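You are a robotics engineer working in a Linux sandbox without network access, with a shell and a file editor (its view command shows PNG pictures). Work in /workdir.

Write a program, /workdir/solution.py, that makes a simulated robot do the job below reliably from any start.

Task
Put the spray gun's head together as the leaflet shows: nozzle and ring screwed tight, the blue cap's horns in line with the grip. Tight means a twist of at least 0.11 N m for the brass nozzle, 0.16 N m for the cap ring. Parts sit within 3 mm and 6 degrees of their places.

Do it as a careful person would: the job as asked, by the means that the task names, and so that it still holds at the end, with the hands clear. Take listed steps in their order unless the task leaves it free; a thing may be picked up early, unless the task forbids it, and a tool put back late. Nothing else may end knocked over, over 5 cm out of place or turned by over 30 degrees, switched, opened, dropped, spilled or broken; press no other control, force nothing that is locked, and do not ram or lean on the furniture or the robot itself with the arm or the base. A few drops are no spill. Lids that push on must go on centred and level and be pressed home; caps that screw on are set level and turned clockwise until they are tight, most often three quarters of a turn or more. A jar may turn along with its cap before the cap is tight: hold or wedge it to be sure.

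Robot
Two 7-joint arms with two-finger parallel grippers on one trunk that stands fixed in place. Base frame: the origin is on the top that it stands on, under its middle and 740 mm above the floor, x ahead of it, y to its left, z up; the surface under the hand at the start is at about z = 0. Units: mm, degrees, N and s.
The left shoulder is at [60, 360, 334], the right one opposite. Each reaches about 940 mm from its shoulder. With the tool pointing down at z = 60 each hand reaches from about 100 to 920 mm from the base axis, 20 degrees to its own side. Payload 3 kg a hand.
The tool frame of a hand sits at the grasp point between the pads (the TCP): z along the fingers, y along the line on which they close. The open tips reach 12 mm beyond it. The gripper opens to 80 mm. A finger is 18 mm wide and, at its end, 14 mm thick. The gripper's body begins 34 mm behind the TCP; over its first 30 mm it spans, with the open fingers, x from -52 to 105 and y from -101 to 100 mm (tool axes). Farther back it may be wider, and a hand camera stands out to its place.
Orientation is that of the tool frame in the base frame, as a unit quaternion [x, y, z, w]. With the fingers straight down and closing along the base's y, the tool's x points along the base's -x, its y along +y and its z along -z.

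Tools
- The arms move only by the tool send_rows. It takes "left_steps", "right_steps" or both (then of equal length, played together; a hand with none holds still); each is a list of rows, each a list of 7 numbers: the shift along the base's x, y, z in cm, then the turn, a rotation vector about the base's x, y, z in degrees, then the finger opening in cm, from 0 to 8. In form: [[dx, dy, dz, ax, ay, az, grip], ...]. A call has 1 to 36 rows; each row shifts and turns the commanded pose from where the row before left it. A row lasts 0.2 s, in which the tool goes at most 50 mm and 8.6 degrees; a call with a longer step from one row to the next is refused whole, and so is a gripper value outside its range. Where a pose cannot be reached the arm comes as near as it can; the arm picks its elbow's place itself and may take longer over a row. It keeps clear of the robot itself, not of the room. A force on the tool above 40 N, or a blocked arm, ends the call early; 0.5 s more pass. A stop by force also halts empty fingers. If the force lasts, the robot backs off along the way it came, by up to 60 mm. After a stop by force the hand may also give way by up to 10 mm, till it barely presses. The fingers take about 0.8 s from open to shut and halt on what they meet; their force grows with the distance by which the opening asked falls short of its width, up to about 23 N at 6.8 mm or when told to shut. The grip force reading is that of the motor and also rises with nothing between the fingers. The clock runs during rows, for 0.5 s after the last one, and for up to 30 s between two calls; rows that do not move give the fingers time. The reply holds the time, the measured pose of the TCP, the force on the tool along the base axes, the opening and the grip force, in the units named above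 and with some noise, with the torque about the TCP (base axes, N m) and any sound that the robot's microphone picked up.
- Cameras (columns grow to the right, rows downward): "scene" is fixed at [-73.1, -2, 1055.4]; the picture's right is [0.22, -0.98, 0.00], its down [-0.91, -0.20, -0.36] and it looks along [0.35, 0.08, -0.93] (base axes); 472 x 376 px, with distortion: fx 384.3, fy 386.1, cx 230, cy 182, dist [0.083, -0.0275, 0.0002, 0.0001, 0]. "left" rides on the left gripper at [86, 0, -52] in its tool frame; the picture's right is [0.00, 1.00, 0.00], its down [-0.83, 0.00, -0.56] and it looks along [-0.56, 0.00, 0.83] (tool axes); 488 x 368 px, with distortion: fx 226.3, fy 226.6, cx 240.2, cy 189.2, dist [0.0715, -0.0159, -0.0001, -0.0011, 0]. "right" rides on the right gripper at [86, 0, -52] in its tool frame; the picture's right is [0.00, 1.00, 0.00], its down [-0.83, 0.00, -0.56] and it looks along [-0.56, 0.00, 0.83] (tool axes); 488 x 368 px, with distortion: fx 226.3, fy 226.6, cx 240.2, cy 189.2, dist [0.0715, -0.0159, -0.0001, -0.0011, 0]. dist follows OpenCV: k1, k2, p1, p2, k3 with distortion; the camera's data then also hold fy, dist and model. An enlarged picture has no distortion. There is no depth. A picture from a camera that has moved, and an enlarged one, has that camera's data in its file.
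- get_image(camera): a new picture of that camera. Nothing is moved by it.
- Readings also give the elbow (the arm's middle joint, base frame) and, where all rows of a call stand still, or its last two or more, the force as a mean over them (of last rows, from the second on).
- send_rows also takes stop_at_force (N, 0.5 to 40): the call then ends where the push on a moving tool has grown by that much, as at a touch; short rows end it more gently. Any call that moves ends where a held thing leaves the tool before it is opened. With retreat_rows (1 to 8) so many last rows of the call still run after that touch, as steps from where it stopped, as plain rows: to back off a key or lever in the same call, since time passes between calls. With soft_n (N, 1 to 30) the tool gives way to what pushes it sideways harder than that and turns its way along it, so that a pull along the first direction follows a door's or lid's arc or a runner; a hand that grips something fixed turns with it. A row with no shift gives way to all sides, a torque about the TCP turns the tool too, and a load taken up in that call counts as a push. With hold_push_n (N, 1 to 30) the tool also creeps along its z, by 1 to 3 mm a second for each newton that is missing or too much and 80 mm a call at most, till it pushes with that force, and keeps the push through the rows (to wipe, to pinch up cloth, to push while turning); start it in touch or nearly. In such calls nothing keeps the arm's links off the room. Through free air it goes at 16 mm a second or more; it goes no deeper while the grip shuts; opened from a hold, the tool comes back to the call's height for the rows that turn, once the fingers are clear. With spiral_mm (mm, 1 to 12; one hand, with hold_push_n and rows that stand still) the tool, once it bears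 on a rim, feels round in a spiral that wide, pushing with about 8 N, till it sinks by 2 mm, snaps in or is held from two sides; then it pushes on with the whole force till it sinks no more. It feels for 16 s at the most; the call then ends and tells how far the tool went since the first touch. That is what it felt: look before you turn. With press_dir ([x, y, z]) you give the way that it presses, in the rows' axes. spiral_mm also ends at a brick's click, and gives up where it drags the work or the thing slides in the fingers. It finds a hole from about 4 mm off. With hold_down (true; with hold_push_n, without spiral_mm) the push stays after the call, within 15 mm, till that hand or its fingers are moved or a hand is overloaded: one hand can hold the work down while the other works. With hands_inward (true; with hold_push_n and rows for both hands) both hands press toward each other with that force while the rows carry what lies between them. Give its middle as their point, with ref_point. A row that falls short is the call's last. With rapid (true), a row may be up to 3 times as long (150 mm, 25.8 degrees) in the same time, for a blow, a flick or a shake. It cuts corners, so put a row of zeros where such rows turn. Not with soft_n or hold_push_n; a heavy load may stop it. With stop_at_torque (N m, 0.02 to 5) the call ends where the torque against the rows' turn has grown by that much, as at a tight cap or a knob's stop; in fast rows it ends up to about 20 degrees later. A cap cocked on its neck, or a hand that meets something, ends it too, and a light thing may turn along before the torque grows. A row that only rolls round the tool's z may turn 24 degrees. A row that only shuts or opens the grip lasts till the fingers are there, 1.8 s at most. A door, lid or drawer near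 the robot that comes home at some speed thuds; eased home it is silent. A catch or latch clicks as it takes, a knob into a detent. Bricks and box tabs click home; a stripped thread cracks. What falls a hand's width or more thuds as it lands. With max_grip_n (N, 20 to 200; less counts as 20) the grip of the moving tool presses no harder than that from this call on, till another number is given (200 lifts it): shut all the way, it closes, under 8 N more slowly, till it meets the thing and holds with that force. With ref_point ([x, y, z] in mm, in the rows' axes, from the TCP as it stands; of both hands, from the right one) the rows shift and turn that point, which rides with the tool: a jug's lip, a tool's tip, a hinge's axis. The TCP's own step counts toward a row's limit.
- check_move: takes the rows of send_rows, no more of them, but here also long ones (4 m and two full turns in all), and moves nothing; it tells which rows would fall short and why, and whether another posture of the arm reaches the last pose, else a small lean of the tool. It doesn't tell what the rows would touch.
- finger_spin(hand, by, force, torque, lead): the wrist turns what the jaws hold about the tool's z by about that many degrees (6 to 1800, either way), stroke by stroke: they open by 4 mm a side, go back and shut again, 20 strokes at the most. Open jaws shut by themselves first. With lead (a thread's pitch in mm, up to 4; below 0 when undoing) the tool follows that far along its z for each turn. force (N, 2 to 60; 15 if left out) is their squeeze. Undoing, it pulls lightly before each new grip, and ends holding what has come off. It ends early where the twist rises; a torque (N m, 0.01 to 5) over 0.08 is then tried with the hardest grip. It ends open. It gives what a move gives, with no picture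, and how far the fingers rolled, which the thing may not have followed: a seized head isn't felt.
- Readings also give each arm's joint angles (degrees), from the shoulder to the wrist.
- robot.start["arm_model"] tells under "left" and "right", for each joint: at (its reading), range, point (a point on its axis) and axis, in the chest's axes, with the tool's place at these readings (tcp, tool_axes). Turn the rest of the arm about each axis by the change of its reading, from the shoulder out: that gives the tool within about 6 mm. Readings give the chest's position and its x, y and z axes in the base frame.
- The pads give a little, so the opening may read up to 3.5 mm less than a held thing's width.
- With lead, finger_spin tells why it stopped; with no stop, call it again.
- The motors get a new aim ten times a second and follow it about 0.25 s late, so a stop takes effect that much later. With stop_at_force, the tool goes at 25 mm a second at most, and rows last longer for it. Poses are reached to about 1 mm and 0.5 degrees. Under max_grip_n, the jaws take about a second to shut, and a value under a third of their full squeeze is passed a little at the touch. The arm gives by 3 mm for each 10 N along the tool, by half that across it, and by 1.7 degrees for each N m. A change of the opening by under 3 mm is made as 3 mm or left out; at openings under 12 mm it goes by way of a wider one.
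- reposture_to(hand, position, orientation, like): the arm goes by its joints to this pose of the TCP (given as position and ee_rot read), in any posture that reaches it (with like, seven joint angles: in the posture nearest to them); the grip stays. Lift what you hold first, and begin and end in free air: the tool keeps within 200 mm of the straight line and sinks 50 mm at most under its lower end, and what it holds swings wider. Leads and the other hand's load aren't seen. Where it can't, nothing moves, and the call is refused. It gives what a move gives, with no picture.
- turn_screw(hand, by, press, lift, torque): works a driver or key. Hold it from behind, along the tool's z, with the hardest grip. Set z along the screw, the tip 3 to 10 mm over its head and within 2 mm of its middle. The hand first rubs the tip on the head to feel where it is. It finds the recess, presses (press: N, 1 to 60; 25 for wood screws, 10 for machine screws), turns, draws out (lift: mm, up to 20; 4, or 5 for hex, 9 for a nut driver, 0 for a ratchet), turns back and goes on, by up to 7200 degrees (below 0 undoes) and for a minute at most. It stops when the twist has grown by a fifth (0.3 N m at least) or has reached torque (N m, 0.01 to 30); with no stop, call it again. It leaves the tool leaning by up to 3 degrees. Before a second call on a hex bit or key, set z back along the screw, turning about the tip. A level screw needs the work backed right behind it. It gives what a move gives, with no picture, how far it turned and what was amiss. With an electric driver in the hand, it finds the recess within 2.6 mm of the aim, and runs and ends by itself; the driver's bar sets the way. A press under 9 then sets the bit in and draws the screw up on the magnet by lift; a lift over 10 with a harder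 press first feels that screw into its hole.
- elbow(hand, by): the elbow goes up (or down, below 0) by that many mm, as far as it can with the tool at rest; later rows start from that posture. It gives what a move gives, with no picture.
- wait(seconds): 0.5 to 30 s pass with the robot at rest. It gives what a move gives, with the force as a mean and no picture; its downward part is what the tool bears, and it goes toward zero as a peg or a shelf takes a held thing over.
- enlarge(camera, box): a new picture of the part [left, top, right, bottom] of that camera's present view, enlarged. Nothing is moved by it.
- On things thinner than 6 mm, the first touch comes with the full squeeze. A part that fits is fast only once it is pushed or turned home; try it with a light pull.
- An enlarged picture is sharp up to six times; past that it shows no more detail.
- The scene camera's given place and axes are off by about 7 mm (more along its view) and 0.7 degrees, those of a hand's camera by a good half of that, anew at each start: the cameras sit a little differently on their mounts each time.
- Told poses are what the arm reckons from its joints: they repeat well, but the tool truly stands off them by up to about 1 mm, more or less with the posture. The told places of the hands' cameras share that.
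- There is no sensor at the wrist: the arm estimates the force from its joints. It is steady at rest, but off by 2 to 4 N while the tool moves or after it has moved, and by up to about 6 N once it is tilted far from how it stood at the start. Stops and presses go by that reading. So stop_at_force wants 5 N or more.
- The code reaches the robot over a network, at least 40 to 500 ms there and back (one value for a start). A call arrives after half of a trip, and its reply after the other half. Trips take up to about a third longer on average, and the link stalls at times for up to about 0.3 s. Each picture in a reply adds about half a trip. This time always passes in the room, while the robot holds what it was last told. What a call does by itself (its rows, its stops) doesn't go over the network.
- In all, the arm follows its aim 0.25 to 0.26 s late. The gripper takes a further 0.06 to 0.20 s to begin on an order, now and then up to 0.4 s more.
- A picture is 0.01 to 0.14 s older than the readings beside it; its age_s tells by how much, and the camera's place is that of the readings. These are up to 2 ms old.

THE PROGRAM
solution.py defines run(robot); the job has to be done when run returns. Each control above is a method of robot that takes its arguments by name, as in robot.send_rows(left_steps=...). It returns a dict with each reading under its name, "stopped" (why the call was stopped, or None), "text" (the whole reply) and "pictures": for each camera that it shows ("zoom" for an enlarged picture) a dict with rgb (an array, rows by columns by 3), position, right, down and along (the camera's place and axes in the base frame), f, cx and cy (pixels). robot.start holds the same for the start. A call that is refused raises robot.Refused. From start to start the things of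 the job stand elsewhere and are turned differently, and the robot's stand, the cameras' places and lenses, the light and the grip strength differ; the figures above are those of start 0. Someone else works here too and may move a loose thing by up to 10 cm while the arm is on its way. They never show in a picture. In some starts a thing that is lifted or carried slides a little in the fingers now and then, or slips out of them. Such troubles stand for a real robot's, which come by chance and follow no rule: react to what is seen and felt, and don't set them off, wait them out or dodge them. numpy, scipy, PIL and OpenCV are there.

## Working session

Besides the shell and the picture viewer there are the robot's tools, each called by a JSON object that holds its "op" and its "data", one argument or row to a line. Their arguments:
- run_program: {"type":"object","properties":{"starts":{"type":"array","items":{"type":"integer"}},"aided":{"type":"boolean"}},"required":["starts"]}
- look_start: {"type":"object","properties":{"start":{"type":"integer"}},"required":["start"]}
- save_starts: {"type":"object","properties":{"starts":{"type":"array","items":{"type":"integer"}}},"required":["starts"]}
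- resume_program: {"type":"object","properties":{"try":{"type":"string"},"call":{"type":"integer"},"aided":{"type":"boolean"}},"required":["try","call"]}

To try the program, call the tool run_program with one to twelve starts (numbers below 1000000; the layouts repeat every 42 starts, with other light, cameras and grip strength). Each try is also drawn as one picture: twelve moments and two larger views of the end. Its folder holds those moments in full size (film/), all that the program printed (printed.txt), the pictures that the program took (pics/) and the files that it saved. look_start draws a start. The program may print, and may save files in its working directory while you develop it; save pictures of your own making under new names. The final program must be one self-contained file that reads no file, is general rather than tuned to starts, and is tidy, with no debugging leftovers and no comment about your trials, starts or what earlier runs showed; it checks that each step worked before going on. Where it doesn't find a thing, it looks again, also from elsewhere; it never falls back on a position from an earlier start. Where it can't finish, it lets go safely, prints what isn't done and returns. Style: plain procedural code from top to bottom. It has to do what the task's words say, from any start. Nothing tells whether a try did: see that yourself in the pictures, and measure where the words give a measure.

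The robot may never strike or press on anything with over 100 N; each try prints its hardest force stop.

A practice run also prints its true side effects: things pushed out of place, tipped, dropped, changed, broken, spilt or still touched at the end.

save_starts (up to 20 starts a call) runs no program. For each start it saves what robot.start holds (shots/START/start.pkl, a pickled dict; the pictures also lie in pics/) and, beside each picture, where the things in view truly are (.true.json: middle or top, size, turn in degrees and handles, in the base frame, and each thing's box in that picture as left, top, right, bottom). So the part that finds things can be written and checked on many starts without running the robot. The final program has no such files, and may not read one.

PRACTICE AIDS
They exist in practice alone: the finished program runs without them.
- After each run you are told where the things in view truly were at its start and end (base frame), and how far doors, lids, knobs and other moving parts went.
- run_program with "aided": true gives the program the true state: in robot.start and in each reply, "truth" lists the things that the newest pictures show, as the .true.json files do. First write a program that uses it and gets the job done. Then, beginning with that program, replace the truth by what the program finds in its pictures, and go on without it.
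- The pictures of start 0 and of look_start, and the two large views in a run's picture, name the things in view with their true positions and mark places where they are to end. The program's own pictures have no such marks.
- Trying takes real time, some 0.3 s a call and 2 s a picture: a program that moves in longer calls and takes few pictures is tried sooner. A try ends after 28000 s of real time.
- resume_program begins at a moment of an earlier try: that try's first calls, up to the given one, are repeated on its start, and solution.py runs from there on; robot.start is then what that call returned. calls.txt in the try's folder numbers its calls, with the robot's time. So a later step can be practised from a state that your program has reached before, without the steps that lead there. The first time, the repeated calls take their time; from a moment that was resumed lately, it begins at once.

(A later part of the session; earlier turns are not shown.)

```bash
cd /workdir && cat src/a_head.py src/b_arm.py
```

```text
"""Assemble the spray gun's head: seal, nozzle, baffle, air cap, cap ring.

Lengths are in mm, angles in degrees. A pose is a pair (position, rotation matrix)
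in the base frame. A part's own frame has its origin in the middle of its lower
face and z along its axis.
"""
import itertools
from types import SimpleNamespace

import cv2
import numpy as np
from scipy.sparse.csgraph import dijkstra
from scipy.spatial import ConvexHull
from scipy.spatial.transform import Rotation

HANDS = ("left", "right")
ORDER = ("seal", "nozzle", "baffle", "cap", "ring")
# How high a part's lower face is over the head's face: once it is set on, and once it is home.
SET_ON = {"seal": 0.0, "nozzle": 12.0, "baffle": 0.0, "cap": 9.0, "ring": -1.0}
HOME = {"seal": 0.0, "nozzle": 9.0, "baffle": 0.0, "cap": 9.0, "ring": -5.4}
# The height of a part's lower face at which it meets its tightest place on the way down.
ENTRY = {"seal": 16.0, "nozzle": 16.0, "baffle": 20.0, "cap": 20.0, "ring": 15.0}
# How far each may sit off its place on the head, sideways and in height.
PLAY = {"head": (0.01, 0.01, 0.01), "seal": (0.15, 0.15, 0.2), "nozzle": (0.1, 0.1, 0.3), "baffle": (0.4, 0.4, 0.2),
        "cap": (0.5, 0.5, 0.2), "ring": (0.2, 0.2, 0.4)}
# The tilts of a part's axis at which it lies still on a level surface.
RESTING_TILTS = {"seal": (0, 90), "nozzle": (0, 90, 120), "baffle": (0, 90), "cap": (0, 96), "ring": (0, 90, 180)}
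REVERSIBLE = ("seal", "baffle")
EX, EY, EZ = np.eye(3)
DOWN = np.diag([-1.0, 1.0, -1.0])


class Trouble(Exception):
    """The job cannot go on; the text says why."""


class Setback(Exception):
    """A step did not work out and is to be begun again; the text says which."""


# ---------------------------------------------------------------- geometry

def unit(v):
    v = np.asarray(v, float)
    return v / np.maximum(np.linalg.norm(v, axis=-1, keepdims=True), 1e-9)


def turn(rotvec):
    return Rotation.from_rotvec(rotvec, degrees=True).as_matrix()


def rotvec(matrix):
    return Rotation.from_matrix(matrix).as_rotvec(degrees=True)


def angle(a, b):
    return np.degrees(np.arccos(np.clip(np.sum(unit(a) * unit(b), -1), -1, 1)))


def swing(a, b):
    """The shortest rotation that takes direction a to direction b."""
    normal = np.cross(a, b)
    if np.linalg.norm(normal) < 1e-6:
        normal = np.cross(a, [0.6, 0.48, 0.64])
    return turn(unit(normal) * angle(a, b))


def compose(a, b):
    return a[0] + a[1] @ b[0], a[1] @ b[1]


def inverse(a):
    return -a[1].T @ a[0], a[1].T


def shifted(pose, shift):
    return pose[0] + shift, pose[1]


def leaning(yaw, lean):
    """Fingers down, turned by yaw; a positive lean lowers the camera's side."""
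    return turn(EZ * yaw) @ DOWN @ turn(-EY * lean)


# ---------------------------------------------------------------- arm and room model

def box_balls(low, high, radius):
    """Balls (x, y, z, radius) that line the inside of a box."""
    low, high = np.minimum(low, high) + radius, np.maximum(low, high) - radius
    counts = np.ceil((high - low) / (1.8 * radius)).astype(int) + 1
    return np.array([[*(low + (high - low) * np.array(i) / np.maximum(counts - 1, 1)), radius]
                     for i in itertools.product(*map(range, counts))
                     if any(k in (0, n - 1) for k, n in zip(i, counts))])


def line_balls(a, b, radius):
    count = int(np.linalg.norm(np.subtract(b, a)) / radius) + 2
    return np.c_[np.linspace(a, b, count), np.full(count, radius)]


HAND_BALLS = np.vstack([
    box_balls((-32, -102, -100), (32, 102, -35), 13), box_balls((-53, -17, -85), (-30, 17, -41), 9),
    [[94, 0, -64, 23], [0, 75, -125, 32], [0, -75, -125, 32]], line_balls((35, 0, -95), (80, 0, -72), 12),
    line_balls((0, 0, -130), (0, 0, -170), 47)])
# The room round the hand that the robot keeps free of its own feet.
GUARD_BALLS = np.array([(x, side * y, z, radius) for side in (1, -1) for x, y, z, radius in (
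    (0, 81, -51, 47), (0, 25, -65, 50), (-11, 83, -111, 40), (100, 7, -63, 33), (0, 0, -140, 65), (-55, 16, -44, 21))], float)
PAD_BALLS = box_balls((-9, 0, -5), (9, 14, 12), 3.5)
SHANK_BALLS = np.vstack([box_balls((-10.5, 12, -37), (10.5, 28, -18), 7), box_balls((-9.5, 8, -20), (9.5, 21, -4), 6)])


def finger_balls(width):
    one = np.vstack([PAD_BALLS, SHANK_BALLS]) + [0, width / 2, 0, 0]
    return np.vstack([one, one * [1, -1, 1, 1]])


def place_balls(balls, position, rotation):
    """Balls carried by one pose or by a stack of poses."""
    centres = balls[:, :3] @ np.swapaxes(rotation, -1, -2) + np.asarray(position)[..., None, :]
    return np.concatenate([centres, np.broadcast_to(balls[:, 3:], centres.shape[:-1] + (1,))], -1)


def make_arm(start, hand):
    """The arm's joints, and balls that cover its links, at the readings of the start.

    blocked collects the postures at which the arm has met something.
    """
    told = start["arm_model"][hand]
    chest, axes = np.array(start["chest position"]), np.array(start["chest axes"]).T
    point = np.array(told["point"]) @ axes.T + chest
    axis = unit(np.array(told["axis"]) @ axes.T)
    tool = np.array(told["tcp"]) @ axes.T + chest, Rotation.from_matrix(axes @ np.array(told["tool_axes"]).T).as_matrix()
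    shoulder, elbow, wrist = point[1], point[3], point[4]
    along = axis[4] * np.sign(axis[4] @ (wrist - elbow))
    aside = -np.sign(shoulder[1]) * axis[5]
    links = {
        1: np.vstack([line_balls(shoulder - 65 * axis[1], shoulder + 65 * axis[1], 62),
                      line_balls(shoulder, point[2] - 60 * unit(point[2] - shoulder), 62)]),
        2: line_balls(elbow - 55 * axis[3], elbow + 55 * axis[3], 58),
        4: np.vstack([line_balls(wrist - 350 * along, wrist - 210 * along, 58),
                      line_balls(wrist - 190 * along + 65 * aside, wrist + 85 * aside, 42),
                      line_balls(wrist, wrist + 45 * aside, 55)]),
        5: line_balls(tool[0] - 190 * tool[1][:, 2], tool[0] - 245 * tool[1][:, 2], 48)}
    return SimpleNamespace(at=np.array(told["at"]), range=np.array(told["range"]), point=point, axis=axis,
                           tool=tool, links=links, foot=shoulder * [1, 1, 0], blocked=[])


def joint_motions(arm, joints):
    """How each link is displaced at these joint angles (a stack of them)."""
    position, rotation = np.zeros((len(joints), 3)), np.tile(np.eye(3), (len(joints), 1, 1))
    motions = []
    for j in range(7):
        step = turn((joints[:, j, None] - arm.at[j]) * arm.axis[j])
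        position = position + np.einsum("nij,nj->ni", rotation, arm.point[j] - step @ arm.point[j])
        rotation = rotation @ step
        motions.append((position, rotation))
    return motions


def tool_poses(arm, motions):
    position, rotation = motions[6]
    return position + rotation @ arm.tool[0], rotation @ arm.tool[1]


def solve_joints(arm, positions, rotations, joints, rounds=40, centring=0.25):
    """Damped least squares from the given joints; also tells which poses were reached."""
    joints = np.array(joints, float)
    low, high = arm.range.T + [[3], [-3]]
    for k in range(rounds + 1):
        motions = joint_motions(arm, joints)
        position, rotation = tool_poses(arm, motions)
        error = np.c_[(positions - position) / 300, np.radians(rotvec(rotations @ rotation.transpose(0, 2, 1)))]
        if k == rounds:
            return joints, np.linalg.norm(error, axis=1) < 0.005
        axes = np.stack([m[1] @ a for m, a in zip(motions, arm.axis)], 1)
        points = np.stack([m[0] + m[1] @ p for m, p in zip(motions, arm.point)], 1)
        jacobian_t = np.concatenate([np.cross(axes, position[:, None] - points) / 300, axes], 2)
        jacobian = jacobian_t.transpose(0, 2, 1)
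        away = np.clip(1 - (joints - low) / 35, 0, 1) ** 2 - np.clip(1 - (high - joints) / 35, 0, 1) ** 2
        bias = away * (centring if k < rounds - 6 else 0.0)
        wanted = error - np.einsum("nij,nj->ni", jacobian, bias)
        step = bias + (jacobian_t @ np.linalg.solve(jacobian @ jacobian_t + 0.002 * np.eye(6), wanted[..., None]))[..., 0]
        step *= np.minimum(1, 0.5 / np.maximum(np.abs(step).max(1, keepdims=True), 1e-9))
        joints = np.clip(joints + np.degrees(step), low, high)


def link_balls(arm, motions):
    return np.concatenate([place_balls(balls, *motions[j]) for j, balls in arm.links.items()], 1)


def box_distance(points, low, high):
    over = np.maximum(np.subtract(low, points), points - high)
    return np.linalg.norm(np.maximum(over, 0), axis=-1) + np.minimum(over.max(-1), 0)


def rod_distance(points, a, b, radius):
    """Distance to a flat-ended cylinder from a to b."""
    length = np.linalg.norm(np.subtract(b, a))
    axis = np.subtract(b, a) / length
    offset = points - a
    along = offset @ axis
    radial = np.sqrt(np.maximum(np.sum(offset ** 2, -1) - along ** 2, 0)) - radius
    axial = np.abs(along - length / 2) - length / 2
    return np.hypot(np.maximum(radial, 0), np.maximum(axial, 0)) + np.minimum(np.maximum(radial, axial), 0)


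def solids_distance(points, solids):
    """Distance to the nearest of some boxes (low, high) and cylinders (a, b, radius)."""
    return np.min([(box_distance if len(s) == 2 else rod_distance)(points, *s) for s in solids], 0)


def local(points, pose):
    return (points - pose[0]) @ pose[1]


# The gun's frame: origin in the middle of the head's face, y toward the grip.
HEAD_HEIGHT = 149.0
GUN_SOLIDS = [((0, 0, -130), (0, 0, 0), 19), ((0, 0, -70), (0, 0, -48), 27), ((-9, 15, -62), (9, 107, -26)),
              ((0, 0, -82), (0, 162, -118), 19), ((0, -15, -28), (0, -46, -38), 9), ((0, -44, -37), (0, -62, -42), 22),
              ((0, -60, -41), (0, -114, -58), 30), ((15, -14, -130), (58, 14, -44))]
PLATE = (-50, -60, -HEAD_HEIGHT), (50, 140, -130)
MAST_SOLIDS = [((0, 0, 0), (0, 0, 50), 51), ((-75, -28, 45), (68, 28, 100)), ((-12, 0, 60), (-95, 0, 1000), 20)]
BOARD_SIZE = np.array([230.0, 560.0, 9.0])
# The leaflet's frame: origin in the middle of its lower edge, z up its face, x into it.
LEAFLET_SIZE = np.array([420.0, 297.0])
LEAFLET_LEAN = 27.0
WALL_BEYOND_BOARD = 415.0
OFF_THE_TABLE = [((-1500, -1500, -5), (-375, 1500, 0)), ((WALL_BEYOND_BOARD, -1500, 0), (1500, 1500, 10))]
# The studio lamp that hangs over the table's right end: its near lower corner in the board's frame, and its box.
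LAMP_CORNER = np.array([-25.0, -850, 400]), turn(EZ * -36) @ turn(EY * -10)
LAMP_BOX = (0, -850, 0), (380, 0, 900)


def foot_solids(arm):
    return [(arm.foot, arm.foot + 300 * EZ, 60), (arm.foot, arm.foot + 40 * EZ, 70),
            (arm.foot + [-155, -98, 0], arm.foot + [30, 98, 18]), (arm.foot + [-155, -70, 0], arm.foot + [10, 70, 95])]


def beside_board(w, points):
    """How far the points lie outside the board's outline; below zero within it."""
    return (np.abs(local(points, w.board)[..., :2]) - BOARD_SIZE[:2] / 2).max(-1)


def ground_level(w, points, margin):
    """The height of the table, the board or the stand's plate under the points, each taken wider by the margin."""
    on_plate = box_distance(local(points, w.gun)[..., :2], PLATE[0][:2], PLATE[1][:2]) < margin
    return np.where(on_plate, HEAD_HEIGHT + PLATE[1][2], np.where(beside_board(w, points) < margin, BOARD_SIZE[2], 0))


def ground_gap(w, balls):
    """Least distance of the balls from the table, the work board and the stand's plate."""
    points = balls[..., :3]
    gap = points[..., 2]
    if w.gun is not None:
        gap = np.min([gap, box_distance(local(points, w.board), -BOARD_SIZE / 2, BOARD_SIZE / 2),
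                      box_distance(local(points, w.gun), *PLATE)], 0)
    return (gap - balls[..., 3]).min(-1)


def gun_gap(w, balls):
    if w.gun is None:
        return (balls[..., 2] - balls[..., 3]).min(-1) - 200
    stack = ((0, 0, 0), (0, 0, w.stack_top), w.stack_radius)
    return (solids_distance(local(balls[..., :3], w.gun), GUN_SOLIDS + [stack]) - balls[..., 3]).min(-1)


def room_gap(w, balls):
    """Least distance of the balls from the mast, the lamp, the leaflet and the wall behind it."""
    points = balls[..., :3]
    gaps = [solids_distance(points, MAST_SOLIDS), points[..., 0] + 330]
    if w.gun is None:
        gaps += [box_distance(points, (100, -2000, 380), (900, -660, 2000)), 650 - points[..., 0]]
    else:
        gaps += [box_distance(local(points - w.board[0], LAMP_CORNER), *LAMP_BOX) - 20,
                 w.board[0][0] + WALL_BEYOND_BOARD - points[..., 0]]
    if w.leaflet is None:
        gaps.append(box_distance(points, (380, -900, 0), (900, 900, 275)))
    else:
        half, height = LEAFLET_SIZE[0] / 2 + 10, LEAFLET_SIZE[1] + 8
        gaps.append(box_distance(local(points, w.leaflet), (-3, -half, -150), (200, half, height)))
    return (np.min(gaps, 0) - balls[..., 3]).min(-1)


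def balls_gap(a, b):
    apart = np.sum(a[..., :3] ** 2, -1)[..., None] + np.sum(b[..., :3] ** 2, -1)[..., None, :] \
        - 2 * a[..., :3] @ np.swapaxes(b[..., :3], -1, -2)
    return (np.sqrt(np.maximum(apart, 0)) - a[..., 3:] - b[..., None, :, 3]).min((-1, -2))


def joints_of(w, hand):
    return np.array(w.reading[hand + "_joint angles"])


def other(hand):
    return HANDS[1 - HANDS.index(hand)]


def own_slack(w, hand, joints, extra=None):
    """By how much postures clear the room, and by how much the robot's feet and shoulder, beyond the margins kept.

    The balls in extra (fingers, a held part) ride on the tool and are to travel freely.
    """
    arm = w.arms[hand]
    motions = joint_motions(arm, joints)
    tool = tool_poses(arm, motions)
    links, body = link_balls(arm, motions), place_balls(HAND_BALLS, *tool)
    room = [ground_gap(w, links) - 20, gun_gap(w, links) - 15, room_gap(w, links) - 12, room_gap(w, body) - 8]
    room += [np.abs(joints - blocked)[:, :4].max(1) - 15 for blocked in arm.blocked]
    if extra is not None:
        body = np.concatenate([body, place_balls(extra, *tool)], 1)
        room += [ground_gap(w, body) - 45, gun_gap(w, body) - 14, room_gap(w, body) - 14]
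    front = np.concatenate([links[:, -len(arm.links[5]) - 3:], body], 1)
    guard, own = place_balls(GUARD_BALLS, *tool), [balls_gap(front, links[:, :len(arm.links[1])]) - 28]
    for each in w.arms.values():
        own += [(solids_distance(front[..., :3], foot_solids(each)) - front[..., 3]).min(-1) - 33,
                (rod_distance(guard[..., :3], each.foot, each.foot + 140 * EZ, 80) - guard[..., 3]).min(-1) - 9]
    return np.min(room, 0), np.min(own, 0)


def partner_slack(w, hand, joints, partner_joints):
    """By how much postures clear the other arm, beyond the margins that the robot keeps."""
    balls = [np.concatenate([link_balls(arm, motions), place_balls(HAND_BALLS[::3], *tool_poses(arm, motions))], 1)
             for arm, stack in ((w.arms[hand], joints), (w.arms[other(hand)], partner_joints[None]))
             for motions in [joint_motions(arm, stack)]]
    balls[1][0, :len(w.arms[hand].links[1]), 3] += 15
    return balls_gap(balls[0], balls[1][0]) - 45


def posture_slack(w, hand, joints, extra, ease):
    """The least slack of each posture; the margins toward the robot itself are eased by this much."""
    room, own = own_slack(w, hand, joints, extra)
    return np.minimum(room, np.minimum(own, partner_slack(w, hand, joints, joints_of(w, other(hand)))) + ease)


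def limit_margin(arm, joints):
    return np.minimum(joints - arm.range[:, 0], arm.range[:, 1] - joints)


REST_POSTURES = np.array([[-40.0, -45, 0, 140, 0, 85, -40], [-100, -20, 0, 135, 0, 65, -40], [-5, -40, 0, 125, 0, 95, -40]])


def postures(w, hand, poses):
    """Several tries at joint angles for each pose: joints, the pose's index, a cost."""
    arm = w.arms[hand]
    inward = -np.sign(arm.foot[1])
    seeds, owners = [], []
    for index, (position, rotation) in enumerate(poses):
        wrist = position - 207 * rotation[:, 2] - arm.foot
        heading = inward * np.degrees(np.arctan2(wrist[1], wrist[0]))
        for swivel, roll in itertools.product((-55, 0, 55), (-130, 30)):
            seeds.append([heading - swivel, 10 if np.hypot(*wrist[:2]) > 450 else -20, swivel, 125, 0, 60, roll])
            owners.append(index)
    owners = np.array(owners)
    positions, rotations = np.array([p[0] for p in poses]), np.array([p[1] for p in poses])
    joints, reached = solve_joints(arm, positions[owners], rotations[owners], seeds)
    reached &= joints[:, 3] > 48
    joints, owners = joints[reached], owners[reached]
    tight = np.clip(1 - limit_margin(arm, joints) / 30, 0, 1) ** 2
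    straight = np.clip(1 - joints[:, 5] / 25, 0, 2) + np.clip((72 - joints[:, 3]) / 20, 0, 2) ** 2
    return joints, owners, 10 * tight.sum(1) + 8 * straight + np.abs(joints[:, [2, 4]]).sum(1) / 60


def way_is_free(w, hand, a, b, extra, ease):
    """Whether the straight way between two postures keeps the margins; it is tried in long steps first."""
    for step in (25, 2.5):
        count = int(np.abs(b - a).max() / step) + 2
        slack = posture_slack(w, hand, np.linspace(a, b, count), extra, ease)
        # An end that lies inside the margins may be left, as long as the way only gets freer from there.
        way = np.abs(b - a).max() * np.linspace(0, 1, count)
        if np.any(slack < np.minimum(0, np.minimum(slack[0] - 2 + 0.3 * way, slack[-1] - 2 + 0.3 * way[::-1]))):
            return False
    return True


def drop_risk(w, hand, joints):
    """What it costs to carry a part high or far off the board, from where it might fall out of reach."""
    places = tool_poses(w.arms[hand], joint_motions(w.arms[hand], joints))[0]
    return np.maximum(places[:, 2] - 110, 0) / 60 + np.maximum(beside_board(w, places) - 50, 0) / 50


def joint_route(w, hand, goal, extra, ease):
    """Postures that lead from the present one to the goal, straight between them; None if there are none."""
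    arm, start = w.arms[hand], joints_of(w, hand)
    if way_is_free(w, hand, start, goal, extra, ease):
        return [goal]
    nodes, line = [start, goal], np.linspace(start, goal, 5)
    position, rotation = tool_poses(arm, joint_motions(arm, line))
    detours = [(0, 0, height) for height in (0, 130, 180, 260, 340, 420)] + [(x, y, 0) for x, y in grid([-70, 70], [-70, 70])]
    for *aside, height in detours:
        raised = np.c_[position[:, :2] + aside, np.maximum(position[:, 2] + 40, height)]
        joints, reached = solve_joints(arm, raised, rotation, line, 15)
        nodes += list(joints[reached])
    for folded in ([-55, 0, 148, 0, 85], [-20, 0, 115, 0, 85]):
        ends = [np.r_[end[0] + 0.7 * end[2], folded, end[6]] for end in (start, goal)]
        nodes += list(np.linspace(*ends, 6))
    spread = np.random.default_rng(0).normal(size=(80, 7)) * [25, 15, 20, 15, 20, 20, 20]
    scattered = np.vstack([np.linspace(*ends, 40), np.linspace(start, goal, 40)]) + spread
    nodes = np.vstack([nodes, np.clip(scattered, *(arm.range.T + [[8], [-8]]))])
    nodes = nodes[np.r_[True, True, posture_slack(w, hand, nodes[2:], extra, ease) > 0]]
    risk = 20 * drop_risk(w, hand, nodes) if hand in w.held else np.zeros(len(nodes))
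    length = np.linalg.norm((nodes[:, None] - nodes) * [1, 1, 1, 1, 0.5, 0.5, 0.2], axis=2) + 15 + risk + risk[:, None]
    checked = set()
    for _ in range(800):
        total, before = dijkstra(np.where(np.isfinite(length), length, 0), indices=1, return_predecessors=True)
        if not np.isfinite(total[0]):
            break
        route = [0]
        while route[-1] != 1:
            route.append(before[route[-1]])
        for leg in zip(route, route[1:]):
            if leg not in checked and not way_is_free(w, hand, nodes[leg[0]], nodes[leg[1]], extra, ease):
                length[leg] = length[leg[::-1]] = np.inf
                break
            checked.add(leg)
        else:
            return list(nodes[route[1:]])
    return None
```

```bash
cd /workdir && cat src/c_fit.py
```

```text
# ---------------------------------------------------------------- shapes and their edges in a picture

def make_shape(outline, rims, blocks=(), lines=(), round_=True):
    """A turned body with the closed outline [(radius, z), ...], plus convex blocks.

    rims are the corners of the outline that show as circles, lines further straight edges.
    """
    outline = np.array(outline, float)
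    height, radius = outline[:, 1].max(), outline[:, 0].max()
    bottom = outline[:, 1].min()
    solid = np.zeros((int((height - bottom) * 10) + 21, int(radius * 10) + 21), np.uint8)
    both = np.vstack([outline, outline[::-1] * [-1, 1]]) if outline[0, 0] == 0 else outline
    cv2.fillPoly(solid, [np.int32(np.round((both - [0, bottom]) * 10 + [0, 10]))], 1)
    lines, planes, hull = list(lines), [], []
    for corners in blocks:
        planes.append(ConvexHull(corners).equations)
        hull += list(corners)
        for k in range(4):
            lines += [(corners[k], corners[k + 4]), (corners[k + 4], corners[(k + 1) % 4 + 4])]
    around = np.radians(np.arange(0, 360, 15))
    hull = np.array(hull + [(r * np.cos(a), r * np.sin(a), z)
                            for r, z in outline[ConvexHull(np.vstack([outline, outline * [-1, 1]])).vertices % len(outline)]
                            for a in around])
    return SimpleNamespace(outline=outline, rims=outline[list(rims)], solid=cv2.erode(solid, np.ones((5, 5), np.uint8)),
                           bottom=bottom, planes=planes, lines=np.array(lines, float).reshape(-1, 2, 3),
                           hull=np.unique(hull.round(2), axis=0), radius=radius, height=hull[:, 2].max(), round=round_)


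def wire_shape(lines):
    """A shape that is only some straight edges."""
    return make_shape([(0, 0), (0.1, 0), (0, 0.1)], (), lines=lines, round_=False)


def top_rim(low, high):
    """The four upper edges of a box."""
    corners = [(x, y, high[2]) for x, y in (low[:2], (low[0], high[1]), high[:2], (high[0], low[1]))]
    return wire_shape(list(zip(corners, corners[1:] + corners[:1])))


def horn(side):
    return np.array([(x, side * y, z) for z, inner, outer in ((24.0, 6.0, 12.0), (35.8, 9.4, 11.8))
                     for x, y in ((-3.5, inner), (3.5, inner), (3.5, outer), (-3.5, outer))])


SHAPES = {
    "seal": make_shape([(6.2, 0.3), (7, 0), (8.9, 0), (9.25, 0.35), (9.25, 8.6), (8.85, 9), (6.95, 9), (6.2, 8.3)],
                       (0, 3, 4, 5, 6, 7)),
    "nozzle": make_shape([(0, 16), (6.1, 10), (6.1, 0), (9.6, 0), (9.6, 10.5), (8.9, 11), (2.1, 21.7), (1.7, 24), (0, 24)],
                         (2, 3, 4, 7)),
    "baffle": make_shape([(10.25, 0), (16.45, 0), (16.45, 8.3), (15.8, 9), (10.9, 9), (10.25, 8.1)], (0, 1, 2, 4, 5)),
    "cap": make_shape([(3.9, 22), (10.5, 19), (10.5, 0), (16.45, 0), (16.45, 3), (13.45, 3), (13.45, 22.3), (12, 24), (3.9, 24)],
                      (2, 3, 4, 5, 7, 8), (horn(1), horn(-1)), round_=False),
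    "ring": make_shape([(14, 18), (18.3, 18), (18.3, 0), (22.2, 0), (22.2, 19), (21, 21), (14.8, 21), (14, 20.2)],
                       (2, 3, 4, 5, 7)),
    "head": make_shape([(0, -40), (18.95, -40), (18.95, -16), (18.95, -14), (18, -13), (18, -1), (17, 0), (6, 0), (6, 15),
                        (4.6, 16), (1.2, 16), (1.2, 22.5), (0.5, 27), (0, 27)], (2, 6, 9)),
    "board": top_rim(-BOARD_SIZE / 2, BOARD_SIZE / 2),
}


# Edges of an open finger's pad that the hand's own camera sees; y counts from the pad's face.
PAD_EDGES = np.array([[(8.75, 9.4, -4.1), (8.75, 9.4, 7.3)], [(-6.2, 8, -5.5), (7.2, 8, -5.5)],
                      [(-8.75, 1, -5.1), (-8.75, 7, -5.1)], [(8.25, 2, 10.4), (8.25, 7.5, 10.4)],
                      [(-8.75, 0, -4.4), (-8.75, 0, -0.1)]])
# Boxes that cover a finger: half its width, from and to which y beyond the pad's face, from and to which z.
FINGER_BOXES = ((9.5, -0.3, 15, -6.2, 11.6), (12, 7, 30, -40, -5))


def inside(shape, points):
    rows = np.clip((points[..., 2] - shape.bottom) * 10 + 10.5, 0, shape.solid.shape[0] - 1).astype(int)
    columns = np.minimum(np.hypot(points[..., 0], points[..., 1]) * 10 + 0.5, shape.solid.shape[1] - 1).astype(int)
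    within = shape.solid[rows, columns] > 0
    for planes in shape.planes:
        within |= (points @ planes[:, :3].T + planes[:, 3]).max(-1) < -0.2
    return within


def hidden(shape, points, eye):
    """Which points the shape hides from the eye; all in the shape's frame."""
    reach = np.r_[0.6:6:0.6, 6:50:1.5]
    return inside(shape, points[:, None] + unit(eye - points)[:, None] * reach[:, None]).any(1)


def shape_edges(shape, eye, spacing):
    """Points on the edges that the eye sees, with the edges' directions; in the shape's frame."""
    points, tangents, lines = [], [], list(shape.lines)
    for radius, z in shape.rims:
        a = np.linspace(0, 2 * np.pi, max(int(2 * np.pi * radius / spacing), 6), endpoint=False)
        points.append(np.c_[radius * np.cos(a), radius * np.sin(a), np.full_like(a, z)])
        tangents.append(np.c_[-np.sin(a), np.cos(a), 0 * a])
    distance, bearing = max(np.hypot(eye[0], eye[1]), 1e-6), np.arctan2(eye[1], eye[0])
    for (r0, z0), (r1, z1) in zip(shape.outline, shape.outline[1:]):
        if z1 - z0 > 1.5:
            grazing = (r0 + (r1 - r0) / (z1 - z0) * (eye[2] - z0)) / distance
            for a in bearing + np.arccos(grazing) * np.array([1, -1]) if abs(grazing) < 1 else ():
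                lines.append([(r * np.cos(a), r * np.sin(a), z) for r, z in ((r0, z0), (r1, z1))])
    for a, b in np.array(lines).reshape(-1, 2, 3):
        count = int(np.linalg.norm(b - a) / spacing) + 1
        points.append(a + np.outer((np.arange(count) + 0.5) / count, b - a))
        tangents.append(np.tile(unit(b - a), (count, 1)))
    points, tangents = np.vstack(points), np.vstack(tangents)
    seen = ~hidden(shape, points, eye)
    return points[seen], tangents[seen]


def behind_box(points, eye, low, high):
    """Which points a box hides from the eye."""
    way = eye - points
    way = np.where(np.abs(way) < 1e-6, 1e-6, way)
    a, b = (np.minimum(low, high) - points) / way, (np.maximum(low, high) - points) / way
    enter, leave = np.minimum(a, b).max(-1), np.maximum(a, b).min(-1)
    return (enter < leave) & (leave > 0) & (enter < 1)


def behind_fingers(view, points):
    if view.tool is None:
        return np.zeros(points.shape[:-1], bool)
    points, eye, half = local(points, view.tool), local(view.pose[0], view.tool), view.width / 2
    return np.any([behind_box(points, eye, (-x, side * (half + inner), near), (x, side * (half + outer), far))
                   for side in (1, -1) for x, inner, outer, near, far in FINGER_BOXES], 0)


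def make_view(picture, pose, tool=None, width=80.0):
    """A picture without distortion, taken from the given camera pose."""
    rgb, focal = np.asarray(picture["rgb"]), float(picture["f"])
    lens = np.array([[focal, 0, picture["cx"]], [0, picture.get("fy", focal), picture["cy"]], [0, 0, 1]], float)
    if "dist" in picture:
        plain = lens.copy()
        plain[1, 1] = focal
        rgb = cv2.undistort(rgb, lens, np.array(picture["dist"], float), None, plain)
    return SimpleNamespace(rgb=rgb, focal=focal, centre=lens[:2, 2], pose=pose, tool=tool, width=width, slopes=None,
                           blurred={}, size=np.array(rgb.shape[1::-1]))


def project(view, points, pose=None):
    seen = local(np.asarray(points, float), pose or view.pose)
    return view.centre + view.focal * seen[..., :2] / np.maximum(seen[..., 2:], 1.0)


def rays(view, pixels):
    flat = (np.asarray(pixels, float) - view.centre) / view.focal
    return np.concatenate([flat, np.ones(flat.shape[:-1] + (1,))], -1) @ view.pose[1].T


def on_level(view, pixels, height):
    way = rays(view, pixels)
    return view.pose[0] + way * (height - view.pose[0][2]) / np.minimum(way[..., 2:], -1e-3)


def in_picture(view, pixels, border=3):
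    return np.all((pixels >= border) & (pixels < view.size - border), -1)


def sample(image, pixels):
    count = pixels[..., 0].size
    flat = np.resize(pixels.astype(np.float32), (count // 1024 + 1, 1024, 2))
    values = cv2.remap(image, flat, None, cv2.INTER_LINEAR, borderMode=cv2.BORDER_REPLICATE)
    return values.reshape((-1,) + image.shape[2:])[:count].reshape(pixels.shape[:-1] + image.shape[2:])


def slopes(view):
    """Per pixel: the colour gradient's products xx, xy and yy, in units of a faint edge."""
    if view.slopes is None:
        smooth = cv2.GaussianBlur(np.sqrt(view.rgb.astype(np.float32) + 4), (0, 0), 1.1)
        dx, dy = cv2.Sobel(smooth, -1, 1, 0) / 8, cv2.Sobel(smooth, -1, 0, 1) / 8
        products = np.dstack([(dx * dx).sum(2), (dx * dy).sum(2), (dy * dy).sum(2)])
        view.slopes = products / max(12 * np.median(products[..., 0] + products[..., 2]), 0.005)
    return view.slopes


def across(products, normals):
    """Edge strength across the normals less that along them, and the whole strength."""
    xx, xy, yy = np.moveaxis(products, -1, 0)
    nx, ny = np.moveaxis(normals, -1, 0)
    return (xx - yy) * (nx * nx - ny * ny) + 4 * xy * nx * ny, xx + yy


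def visible_edges(view, shape, pose, spacing, covers=()):
    """Edge points (in the shape's frame) that show in the view, their pixels and normals there."""
    points, tangents = shape_edges(shape, local(view.pose[0], pose), spacing)
    world = pose[0] + points @ pose[1].T
    pixels = project(view, world)
    along = unit(project(view, world + 0.05 * tangents @ pose[1].T) - pixels)
    keep = in_picture(view, pixels) & ~behind_fingers(view, world)
    for cover, cover_pose in covers:
        keep &= ~hidden(cover, local(world, cover_pose), local(view.pose[0], cover_pose))
    return points[keep], pixels[keep], along[keep, ::-1] * [1, -1]


def edge_scores(view, pixels, normals, blur):
    """How well each stack of pixels lies on edges across the normals, give or take blur pixels."""
    blur = max(round(blur), 1)
    if blur not in view.blurred:
        products = slopes(view)
        strength = products[..., :1] + products[..., 2:]
        view.blurred[blur] = cv2.GaussianBlur(products / (strength + 3), (0, 0), blur) * (1 + blur / 2)
    strength = across(sample(view.blurred[blur], pixels), normals)[0]
    return (np.clip(strength, -0.2, 1) * in_picture(view, pixels)).mean(-1)


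def grid(*axes):
    return np.stack(np.meshgrid(*axes, indexing="ij"), -1).reshape(-1, len(axes))


def span(reach, step):
    return np.linspace(-reach, reach, 2 * int(np.ceil(reach / step)) + 1)


def shift_scores(view, shape, pose, shifts, blur, count=90, covers=()):
    """How well the shape's edges show under each shift of the pose, give or take blur mm."""
    points, _, normals = visible_edges(view, shape, pose, blur, covers)
    if len(points) < 10:
        return np.zeros(len(shifts))
    some = np.linspace(0, len(points) - 1, min(count, len(points))).astype(int)
    pixels = project(view, pose[0] + points[some] @ pose[1].T + shifts[:, None])
    return edge_scores(view, pixels, normals[some], blur * view.focal / np.linalg.norm(pose[0] - view.pose[0]))


def best_shift(view, shape, pose, shifts, blur, count=90, covers=()):
    """The pose under that shift with which the shape's edges show best, and its score."""
    scores = shift_scores(view, shape, pose, shifts, blur, count, covers)
    return shifted(pose, shifts[scores.argmax()]), scores.max()


def match_edges(view, pixels, normals, reach):
    """For each model pixel, how far along its normal the best edge lies, and how good that is."""
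    steps = np.arange(-np.ceil(reach) - 1, np.ceil(reach) + 1.1, 0.5)
    strength, whole = across(sample(slopes(view), pixels[:, None] + normals[:, None] * steps[:, None]), normals[:, None])
    quality = np.maximum(strength, 0) ** 2 / (whole + 1e-6) / (whole + 1)
    peak = np.zeros_like(quality, bool)
    peak[:, 1:-1] = (strength[:, 1:-1] >= strength[:, :-2]) & (strength[:, 1:-1] > strength[:, 2:])
    merit = peak * quality * np.maximum(strength, 0) ** 0.15 * np.exp(-0.5 * (steps / (0.7 * reach)) ** 2)
    rows, best = np.arange(len(pixels)), np.clip(merit.argmax(1), 1, len(steps) - 2)
    before, at, after = (strength[rows, best + k] for k in (-1, 0, 1))
    offset = steps[best] + 0.25 * np.clip((after - before) / np.maximum(2 * at - before - after, 1e-6), -1, 1)
    return offset, quality[rows, best] * peak[rows, best]


def fit_edges(staging, spread, reaches=(3.0, 2.0, 1.2, 0.8, 0.5, 0.4), covers=(), spacing=0.8):
    """Adjust some numbers till the shapes' edges lie on those of the pictures.

    staging(numbers) lists (view, camera pose, shape, pose); the numbers start at zero and are
    trusted to about spread. Returns them and, per entry, the share of edges that was found.
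    """
    spread = np.asarray(spread, float)
    numbers = np.zeros(len(spread))
    for reach in reaches:
        matches, shares = [], []
        for view, camera, shape, pose in staging(numbers):
            slopes(view)
            view = SimpleNamespace(**{**vars(view), "pose": camera})
            points, pixels, normals = visible_edges(view, shape, pose, spacing, covers)
            if len(points) < 10:
                return numbers, np.zeros(1)
            scale = view.focal / np.linalg.norm(pose[0] - camera[0])
            offset, quality = match_edges(view, pixels, normals, max(reach * scale, 2.0))
            matches.append((points, pixels + normals * offset[:, None], normals, quality, max(0.4 * reach * scale, 0.7)))
            shares.append(np.mean(quality * (np.abs(offset) < max(0.4 * scale, 1.3))))

        def misses(values):
            return np.concatenate([np.sum((project(view, pose[0] + m[0] @ pose[1].T, camera) - m[1]) * m[2], 1) / m[4]
                                   for (view, camera, _, pose), m in zip(staging(values), matches)])

        miss = misses(numbers)
        jacobian = np.stack([(misses(numbers + 0.01 * e) - miss) / 0.01 for e in np.eye(len(numbers))], 1)
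        quality, step = np.concatenate([m[3] for m in matches]), np.zeros(len(numbers))
        for _ in range(6):
            weighted = jacobian.T * quality / (1 + (miss + jacobian @ step) ** 2) / 4
            step = -np.linalg.solve(weighted @ jacobian + np.diag(spread ** -2), weighted @ miss + numbers / spread ** 2)
        numbers = numbers + step
    return numbers, np.array(shares)


def nudged(pose, numbers, pivot=0.0):
    """The pose shifted by numbers[:3] and turned by numbers[3:] about its own axes, at a height on its z."""
    rotation = pose[1] @ turn(numbers[3:6])
    return pose[0] + numbers[:3] + pivot * (pose[1][:, 2] - rotation[:, 2]), rotation


def fit_pose(views, shape, pose, shift=(10, 10, 10), tilt=15.0, covers=(), **options):
    """Refine a pose from the edges in the views; returns it and the share of edges found."""
    def staging(numbers):
        return [(view, view.pose, shape, nudged(pose, numbers, shape.height / 2)) for view in views]

    numbers, shares = fit_edges(staging, [*shift, tilt, tilt, 0.01 if shape.round else 20], covers=covers, **options)
    return nudged(pose, numbers, shape.height / 2), shares.mean()
```

```bash
cd /workdir && cat src/d_move.py
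```

```text
# ---------------------------------------------------------------- moving and taking pictures

STILL = np.zeros(3), np.zeros(3)


def act(w, control, **arguments):
    w.reading = getattr(w.robot, control)(**arguments)
    return w.reading


def tool_pose(w, hand):
    return np.array(w.reading[hand + "_position"], float), Rotation.from_quat(w.reading[hand + "_ee_rot"]).as_matrix()


def width_of(w, hand):
    return w.reading[hand + "_width"]


def holding(w, hand):
    return hand in w.held and width_of(w, hand) > 2


def got_through(w, hand):
    """Whether the last move ran to its end. One that ended because the part slipped out is a setback."""
    if not w.reading["stopped"]:
        return True
    if hand in w.held:
        act(w, "wait", seconds=0.5)
        if not holding(w, hand):
            raise Setback("it has slipped out of the fingers")
    return False


def as_rows(w, hand, steps):
    return {hand + "_steps": [[*map(float, np.divide(shift, 10)), *map(float, spin), float(w.grip[hand]) / 10] for shift, spin in steps]}


def within_reach(w, hand, poses):
    """Whether the robot reckons that the hand gets through these poses from where it stands."""
    way = [tool_pose(w, hand), *poses]
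    steps = [(b[0] - a[0], rotvec(b[1] @ a[1].T)) for a, b in zip(way, way[1:])]
    reply = w.robot.check_move(**as_rows(w, hand, steps))
    print('   CHECK', {k: v for k, v in reply.items() if k != 'truth'})  #DBG
    return "short by" not in reply["text"]


def send(w, hand, steps, **options):
    """Play (shift, turn) steps with the present grip order; tells whether all were played.

    The arm stops within a millimetre of its aim, and rows add to that aim, so track is kept of it.
    """
    act(w, "send_rows", **as_rows(w, hand, steps), **options)
    position, shift = tool_pose(w, hand)[0], np.sum([shift for shift, _ in steps], 0)
    if w.reading["stopped"]:
        shift = unit(shift) * (unit(shift) @ (position - w.aim[hand]))
    miss = position - w.aim[hand] - shift
    w.aim[hand] = position - miss * (0 if np.linalg.norm(miss) > 2 or "hold_push_n" in options else 0.9)
    return got_through(w, hand)


def slide(w, hand, shift, spin=(0, 0, 0), step=25.0, rest=0, **options):
    """Shift and turn the tool along a straight line; tells whether it got through."""
    count = int(max(np.linalg.norm(shift) / step, np.linalg.norm(spin) / 7)) + 1
    steps = [(np.divide(shift, count), np.divide(spin, count))] * count + [STILL] * rest
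    return all(send(w, hand, steps[first:first + 36], **options) for first in range(0, len(steps), 36))


def slide_to(w, hand, pose, **options):
    """Go straight to the pose; tells whether the tool arrived."""
    through = slide(w, hand, pose[0] - w.aim[hand], rotvec(pose[1] @ tool_pose(w, hand)[1].T), **options)
    position, rotation = tool_pose(w, hand)
    return through and np.linalg.norm(pose[0] - position) < 2.5 and np.linalg.norm(rotvec(pose[1] @ rotation.T)) < 2


def set_grip(w, hand, width):
    w.grip[hand] = float(np.clip(width, 0, 80))
    if width > 0:
        w.held.pop(hand, None)
    send(w, hand, [STILL])
    return width_of(w, hand)


def riding_balls(w, hand):
    """The fingers, and a ball round whatever they hold."""
    balls = finger_balls(width_of(w, hand))
    return np.vstack([balls, [[0, 0, 6, 26]]]) if hand in w.held else balls


def reposture(w, hand, joints):
    """Go straight to a posture by the joints; tells whether the arm set out."""
    arm = w.arms[hand]
    position, rotation = tool_poses(arm, joint_motions(arm, joints[None]))
    try:
        act(w, "reposture_to", hand=hand, position=position[0].tolist(),
            orientation=Rotation.from_matrix(rotation[0]).as_quat().tolist(), like=joints.tolist())
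    except w.robot.Refused:
        line = np.linspace(joints_of(w, hand), joints, 12)  #DBG
        print('   refused', hand, joints.round(), 'own', own_slack(w, hand, line)[1].round()[[0, -1]], own_slack(w, hand, line)[1].min().round(), 'partner', partner_slack(w, hand, line, joints_of(w, other(hand))).round()[[0, -1]], partner_slack(w, hand, line, joints_of(w, other(hand))).min().round())  #DBG
        return False
    reached = tool_pose(w, hand)[0]
    w.aim[hand] = position[0] if np.linalg.norm(position[0] - reached) < 1.5 else reached
    return True


def travel(w, hand, goal):
    """Take the arm to a posture by a free route; tells whether it arrived. It backs off whatever it meets."""
    extra = riding_balls(w, hand)
    route = joint_route(w, hand, goal, extra, 0) or joint_route(w, hand, goal, extra, 25)
    for posture in route or ():
        pieces = int(np.max(np.abs(posture - joints_of(w, hand)) / [50, 50, 50, 50, 70, 70, 170])) + 1
        for joints in np.linspace(joints_of(w, hand), posture, pieces + 1)[1:]:
            before = joints_of(w, hand)
            if not reposture(w, hand, joints):
                return False
            if not got_through(w, hand):
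                w.arms[hand].blocked.append(joints_of(w, hand) + 8 * unit(joints - before))
                reposture(w, hand, before)
                return False
    if route is None: print('NO ROUTE', hand, joints_of(w, hand), goal)  #DBG
    return route is not None


def crowding(slack, least):
    """What it costs to come near the robot itself, which the arm refuses to do below the least slack."""
    return np.where(slack > least, 4 * np.maximum(1 - slack / 20, 0) ** 2, np.inf)


def free_rests(w, hand):
    return own_slack(w, hand, REST_POSTURES)[0] > 0


def rest_for(w, hand, joints):
    """For each stack of postures, the other arm's resting posture that leaves it most room, and a cost."""
    flat, present = joints.reshape(-1, 7), joints_of(w, other(hand))
    slack = np.array([partner_slack(w, hand, flat, rest).reshape(joints.shape[:-1]).min(-1) for rest in REST_POSTURES])
    cost = np.where(free_rests(w, other(hand)), [0, 0.6, 0.3], np.inf) + (np.abs(REST_POSTURES - present).max(1) > 12)
    cost = cost[:, None] + crowding(slack, -48)
    return cost.argmin(0), cost.min(0)


def rise(w, hand, height):
    """Lift the hand straight up, as far as that touches nothing."""
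    position, rotation = tool_pose(w, hand)
    rises = np.linspace(0, height, 11)
    balls = place_balls(np.vstack([HAND_BALLS, riding_balls(w, hand)]), position + np.outer(rises, EZ), rotation)
    gap = np.minimum(gun_gap(w, balls), room_gap(w, balls))
    free = np.cumprod(gap > min(gap[0] - 1, 4)) > 0
    slide(w, hand, EZ * rises[free][-1], rest=1, stop_at_force=20)


def park(w, hand, rest=0):
    """Take the arm to a resting posture, the given one if it can; tells whether it got to one."""
    order = [rest, rest, rest - 1, rest - 2]
    for goal in REST_POSTURES[order][free_rests(w, hand)[order]]:
        if np.abs(joints_of(w, hand) - goal).max() < 12 or travel(w, hand, goal):
            return True
        rise(w, hand, 50)
    return False


def reach_options(w, hand, paths, costs=0.0):
    """Ways for the arm to pass through each path, a list of tool poses, cheapest first.

    An option holds the path's index and last pose, the joints at its first pose and the other arm's resting posture.
    """
    arm = w.arms[hand]
    joints, owners, cost = postures(w, hand, [path[-1] for path in paths])
    stack, good = [joints], np.ones(len(joints), bool)
    for k in range(len(paths[0]) - 2, -1, -1) if len(joints) else ():
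        joints, reached = solve_joints(arm, np.array([paths[i][k][0] for i in owners]),
                                       np.array([paths[i][k][1] for i in owners]), joints, 8, 0.0)
        good &= reached & (np.abs(joints - stack[-1]).max(1) < 60)
        stack.append(joints)
    stack, owners, cost = np.stack(stack[::-1], 1)[good], owners[good], cost[good]
    if not len(stack):
        return []
    room, own = (slack.reshape(stack.shape[:2]).min(1) for slack in own_slack(w, hand, stack.reshape(-1, 7)))
    rest, rest_cost = rest_for(w, hand, stack)
    costs = costs + np.array([failure_cost(w, hand, path[-1]) for path in paths])
    risk = crowding(own, -7) + np.where(room > -6, 2 * np.clip(1 - room / 20, 0, 1) - np.minimum(room, 0), np.inf)
    cost = cost + rest_cost + costs[owners] + risk + travel_cost(stack[:, 0], joints_of(w, hand))
    return [SimpleNamespace(hand=hand, index=owners[k], pose=paths[owners[k]][-1], joints=stack[k, 0], rest=rest[k], cost=cost[k])
            for k in np.argsort(cost) if np.isfinite(cost[k])]


def failure_cost(w, hand, pose):
    """Poses like those that did not work out before are tried last."""
    return 10 * sum(old_hand == hand and np.linalg.norm(old[0] - pose[0]) < 25 and np.linalg.norm(rotvec(old[1] @ pose[1].T)) < 28
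                    for old_hand, old in w.failures)


def take_option(w, options, tries=5):
    """Travel to the cheapest of the options that can be got to, and return it."""
    for _ in range(tries):
        if not options:
            break
        option = min(options, key=lambda option: option.cost)
        park(w, other(option.hand), option.rest)
        if hasattr(option, "grip") and abs(w.grip[option.hand] - option.grip.opening) > 3:
            set_grip(w, option.hand, option.grip.opening)
        if travel(w, option.hand, option.joints):
            return option
        w.failures.append((option.hand, option.pose))
        rise(w, option.hand, 30)
        options = [rest for rest in options if rest.hand != option.hand or np.abs(rest.joints - option.joints).max() > 25]
        for rest in options:
            if rest.hand == option.hand:
                rest.cost += 2 + 3 * (np.abs(rest.joints - option.joints)[:5].max() < 20)
    return None


def free_options(w, hand, poses, costs=0.0):
    """Options for reaching those of the poses that lie well in free air."""
    balls = np.vstack([HAND_BALLS, riding_balls(w, hand)])
    placed = place_balls(balls, np.array([p[0] for p in poses]), np.array([p[1] for p in poses]))
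    free = np.minimum(ground_gap(w, placed) - 35, np.minimum(gun_gap(w, placed), room_gap(w, placed)) - 8) > 0
    return reach_options(w, hand, [[p] for p in poses], costs + np.where(free, 0, np.inf))


def travel_cost(a, b):
    return np.linalg.norm((a - b) * [1, 1, 1, 1, 0.6, 0.6, 0.3], axis=-1) / 60


def told_pose(picture):
    axes = np.array([picture["right"], picture["down"], picture["along"]], float).T
    return np.array(picture["position"], float), Rotation.from_matrix(axes).as_matrix()


def view_of(w, camera, picture):
    told = told_pose(picture)
    if camera not in HANDS:
        return make_view(picture, told)
    tool = compose(told, inverse(w.told_mount[camera]))
    return make_view(picture, compose(tool, w.mount[camera]), tool, width_of(w, camera))


def wide_view(w, camera):
    return view_of(w, camera, w.robot.get_image(camera=camera)["pictures"][camera])


def enlarged(w, camera, middle, half_height):
    """An enlarged view round a pixel of the camera's whole picture."""
    size = np.array(w.lens[camera]["rgb"].shape[1::-1], float)
    half = size / size[1] * np.clip(half_height, size[1] / 13, size[1] / 2)
    middle = np.clip(middle, half, size - half)
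    box = np.r_[middle - half, middle + half].round().astype(int).tolist()
    return view_of(w, camera, w.robot.enlarge(camera=camera, box=box)["pictures"]["zoom"])


def camera_pose(w, camera):
    return compose(tool_pose(w, camera), w.mount[camera]) if camera in HANDS else told_pose(w.lens[camera])


def close_view(w, camera, points, margin):
    """An enlarged view that holds the points, with a margin in mm round them."""
    lens, seen = w.lens[camera], local(np.atleast_2d(points), camera_pose(w, camera))
    depth = np.maximum(seen[:, 2:], 30)
    flat = seen[:, :2] / depth
    flat *= 1 + lens.get("dist", [0])[0] * np.sum(flat ** 2, 1, keepdims=True)
    pixels, border = [lens["cx"], lens["cy"]] + lens["f"] * flat, lens["f"] * margin / depth
    low, high = (pixels - border).min(0), (pixels + border).max(0)
    return enlarged(w, camera, (low + high) / 2, np.max((high - low) * [0.76, 1]) / 2)


def viewing_pose(w, hand, point, distance, yaw, lean, offside=0.0):
    """The tool pose that has the point at this distance, offside degrees toward the fingers from the camera's axis."""
    rotation, (eye, axes) = leaning(yaw, lean), w.mount[hand]
    return point - rotation @ (eye + distance * axes @ turn(-EX * offside) @ EZ), rotation


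def make_world(robot):
    """What is known of the robot and the room.

    parts holds the poses of the loose parts in the base frame, seated those of the parts on
    the head in the gun's frame, and held, by hand, the pose of a carried part in the tool.
    """
    start = robot.start
    w = SimpleNamespace(robot=robot, reading=start, arms={hand: make_arm(start, hand) for hand in HANDS},
                        grip={hand: 80.0 for hand in HANDS}, aim={}, lens=dict(start["pictures"]), told_mount={}, mount={},
                        board=None, gun=None, leaflet=None, wood_yellowness=None, stack_top=27.0, stack_radius=6.0,
                        parts={}, seated={}, held={}, last_seen={}, failures=[], fitters={})
    act(w, "wait", seconds=1)
    for hand in HANDS:
        w.aim[hand] = tool_pose(w, hand)[0]
        w.lens[hand] = robot.get_image(camera=hand)["pictures"][hand]
        w.mount[hand] = w.told_mount[hand] = compose(inverse(tool_pose(w, hand)), told_pose(w.lens[hand]))
    return w
```

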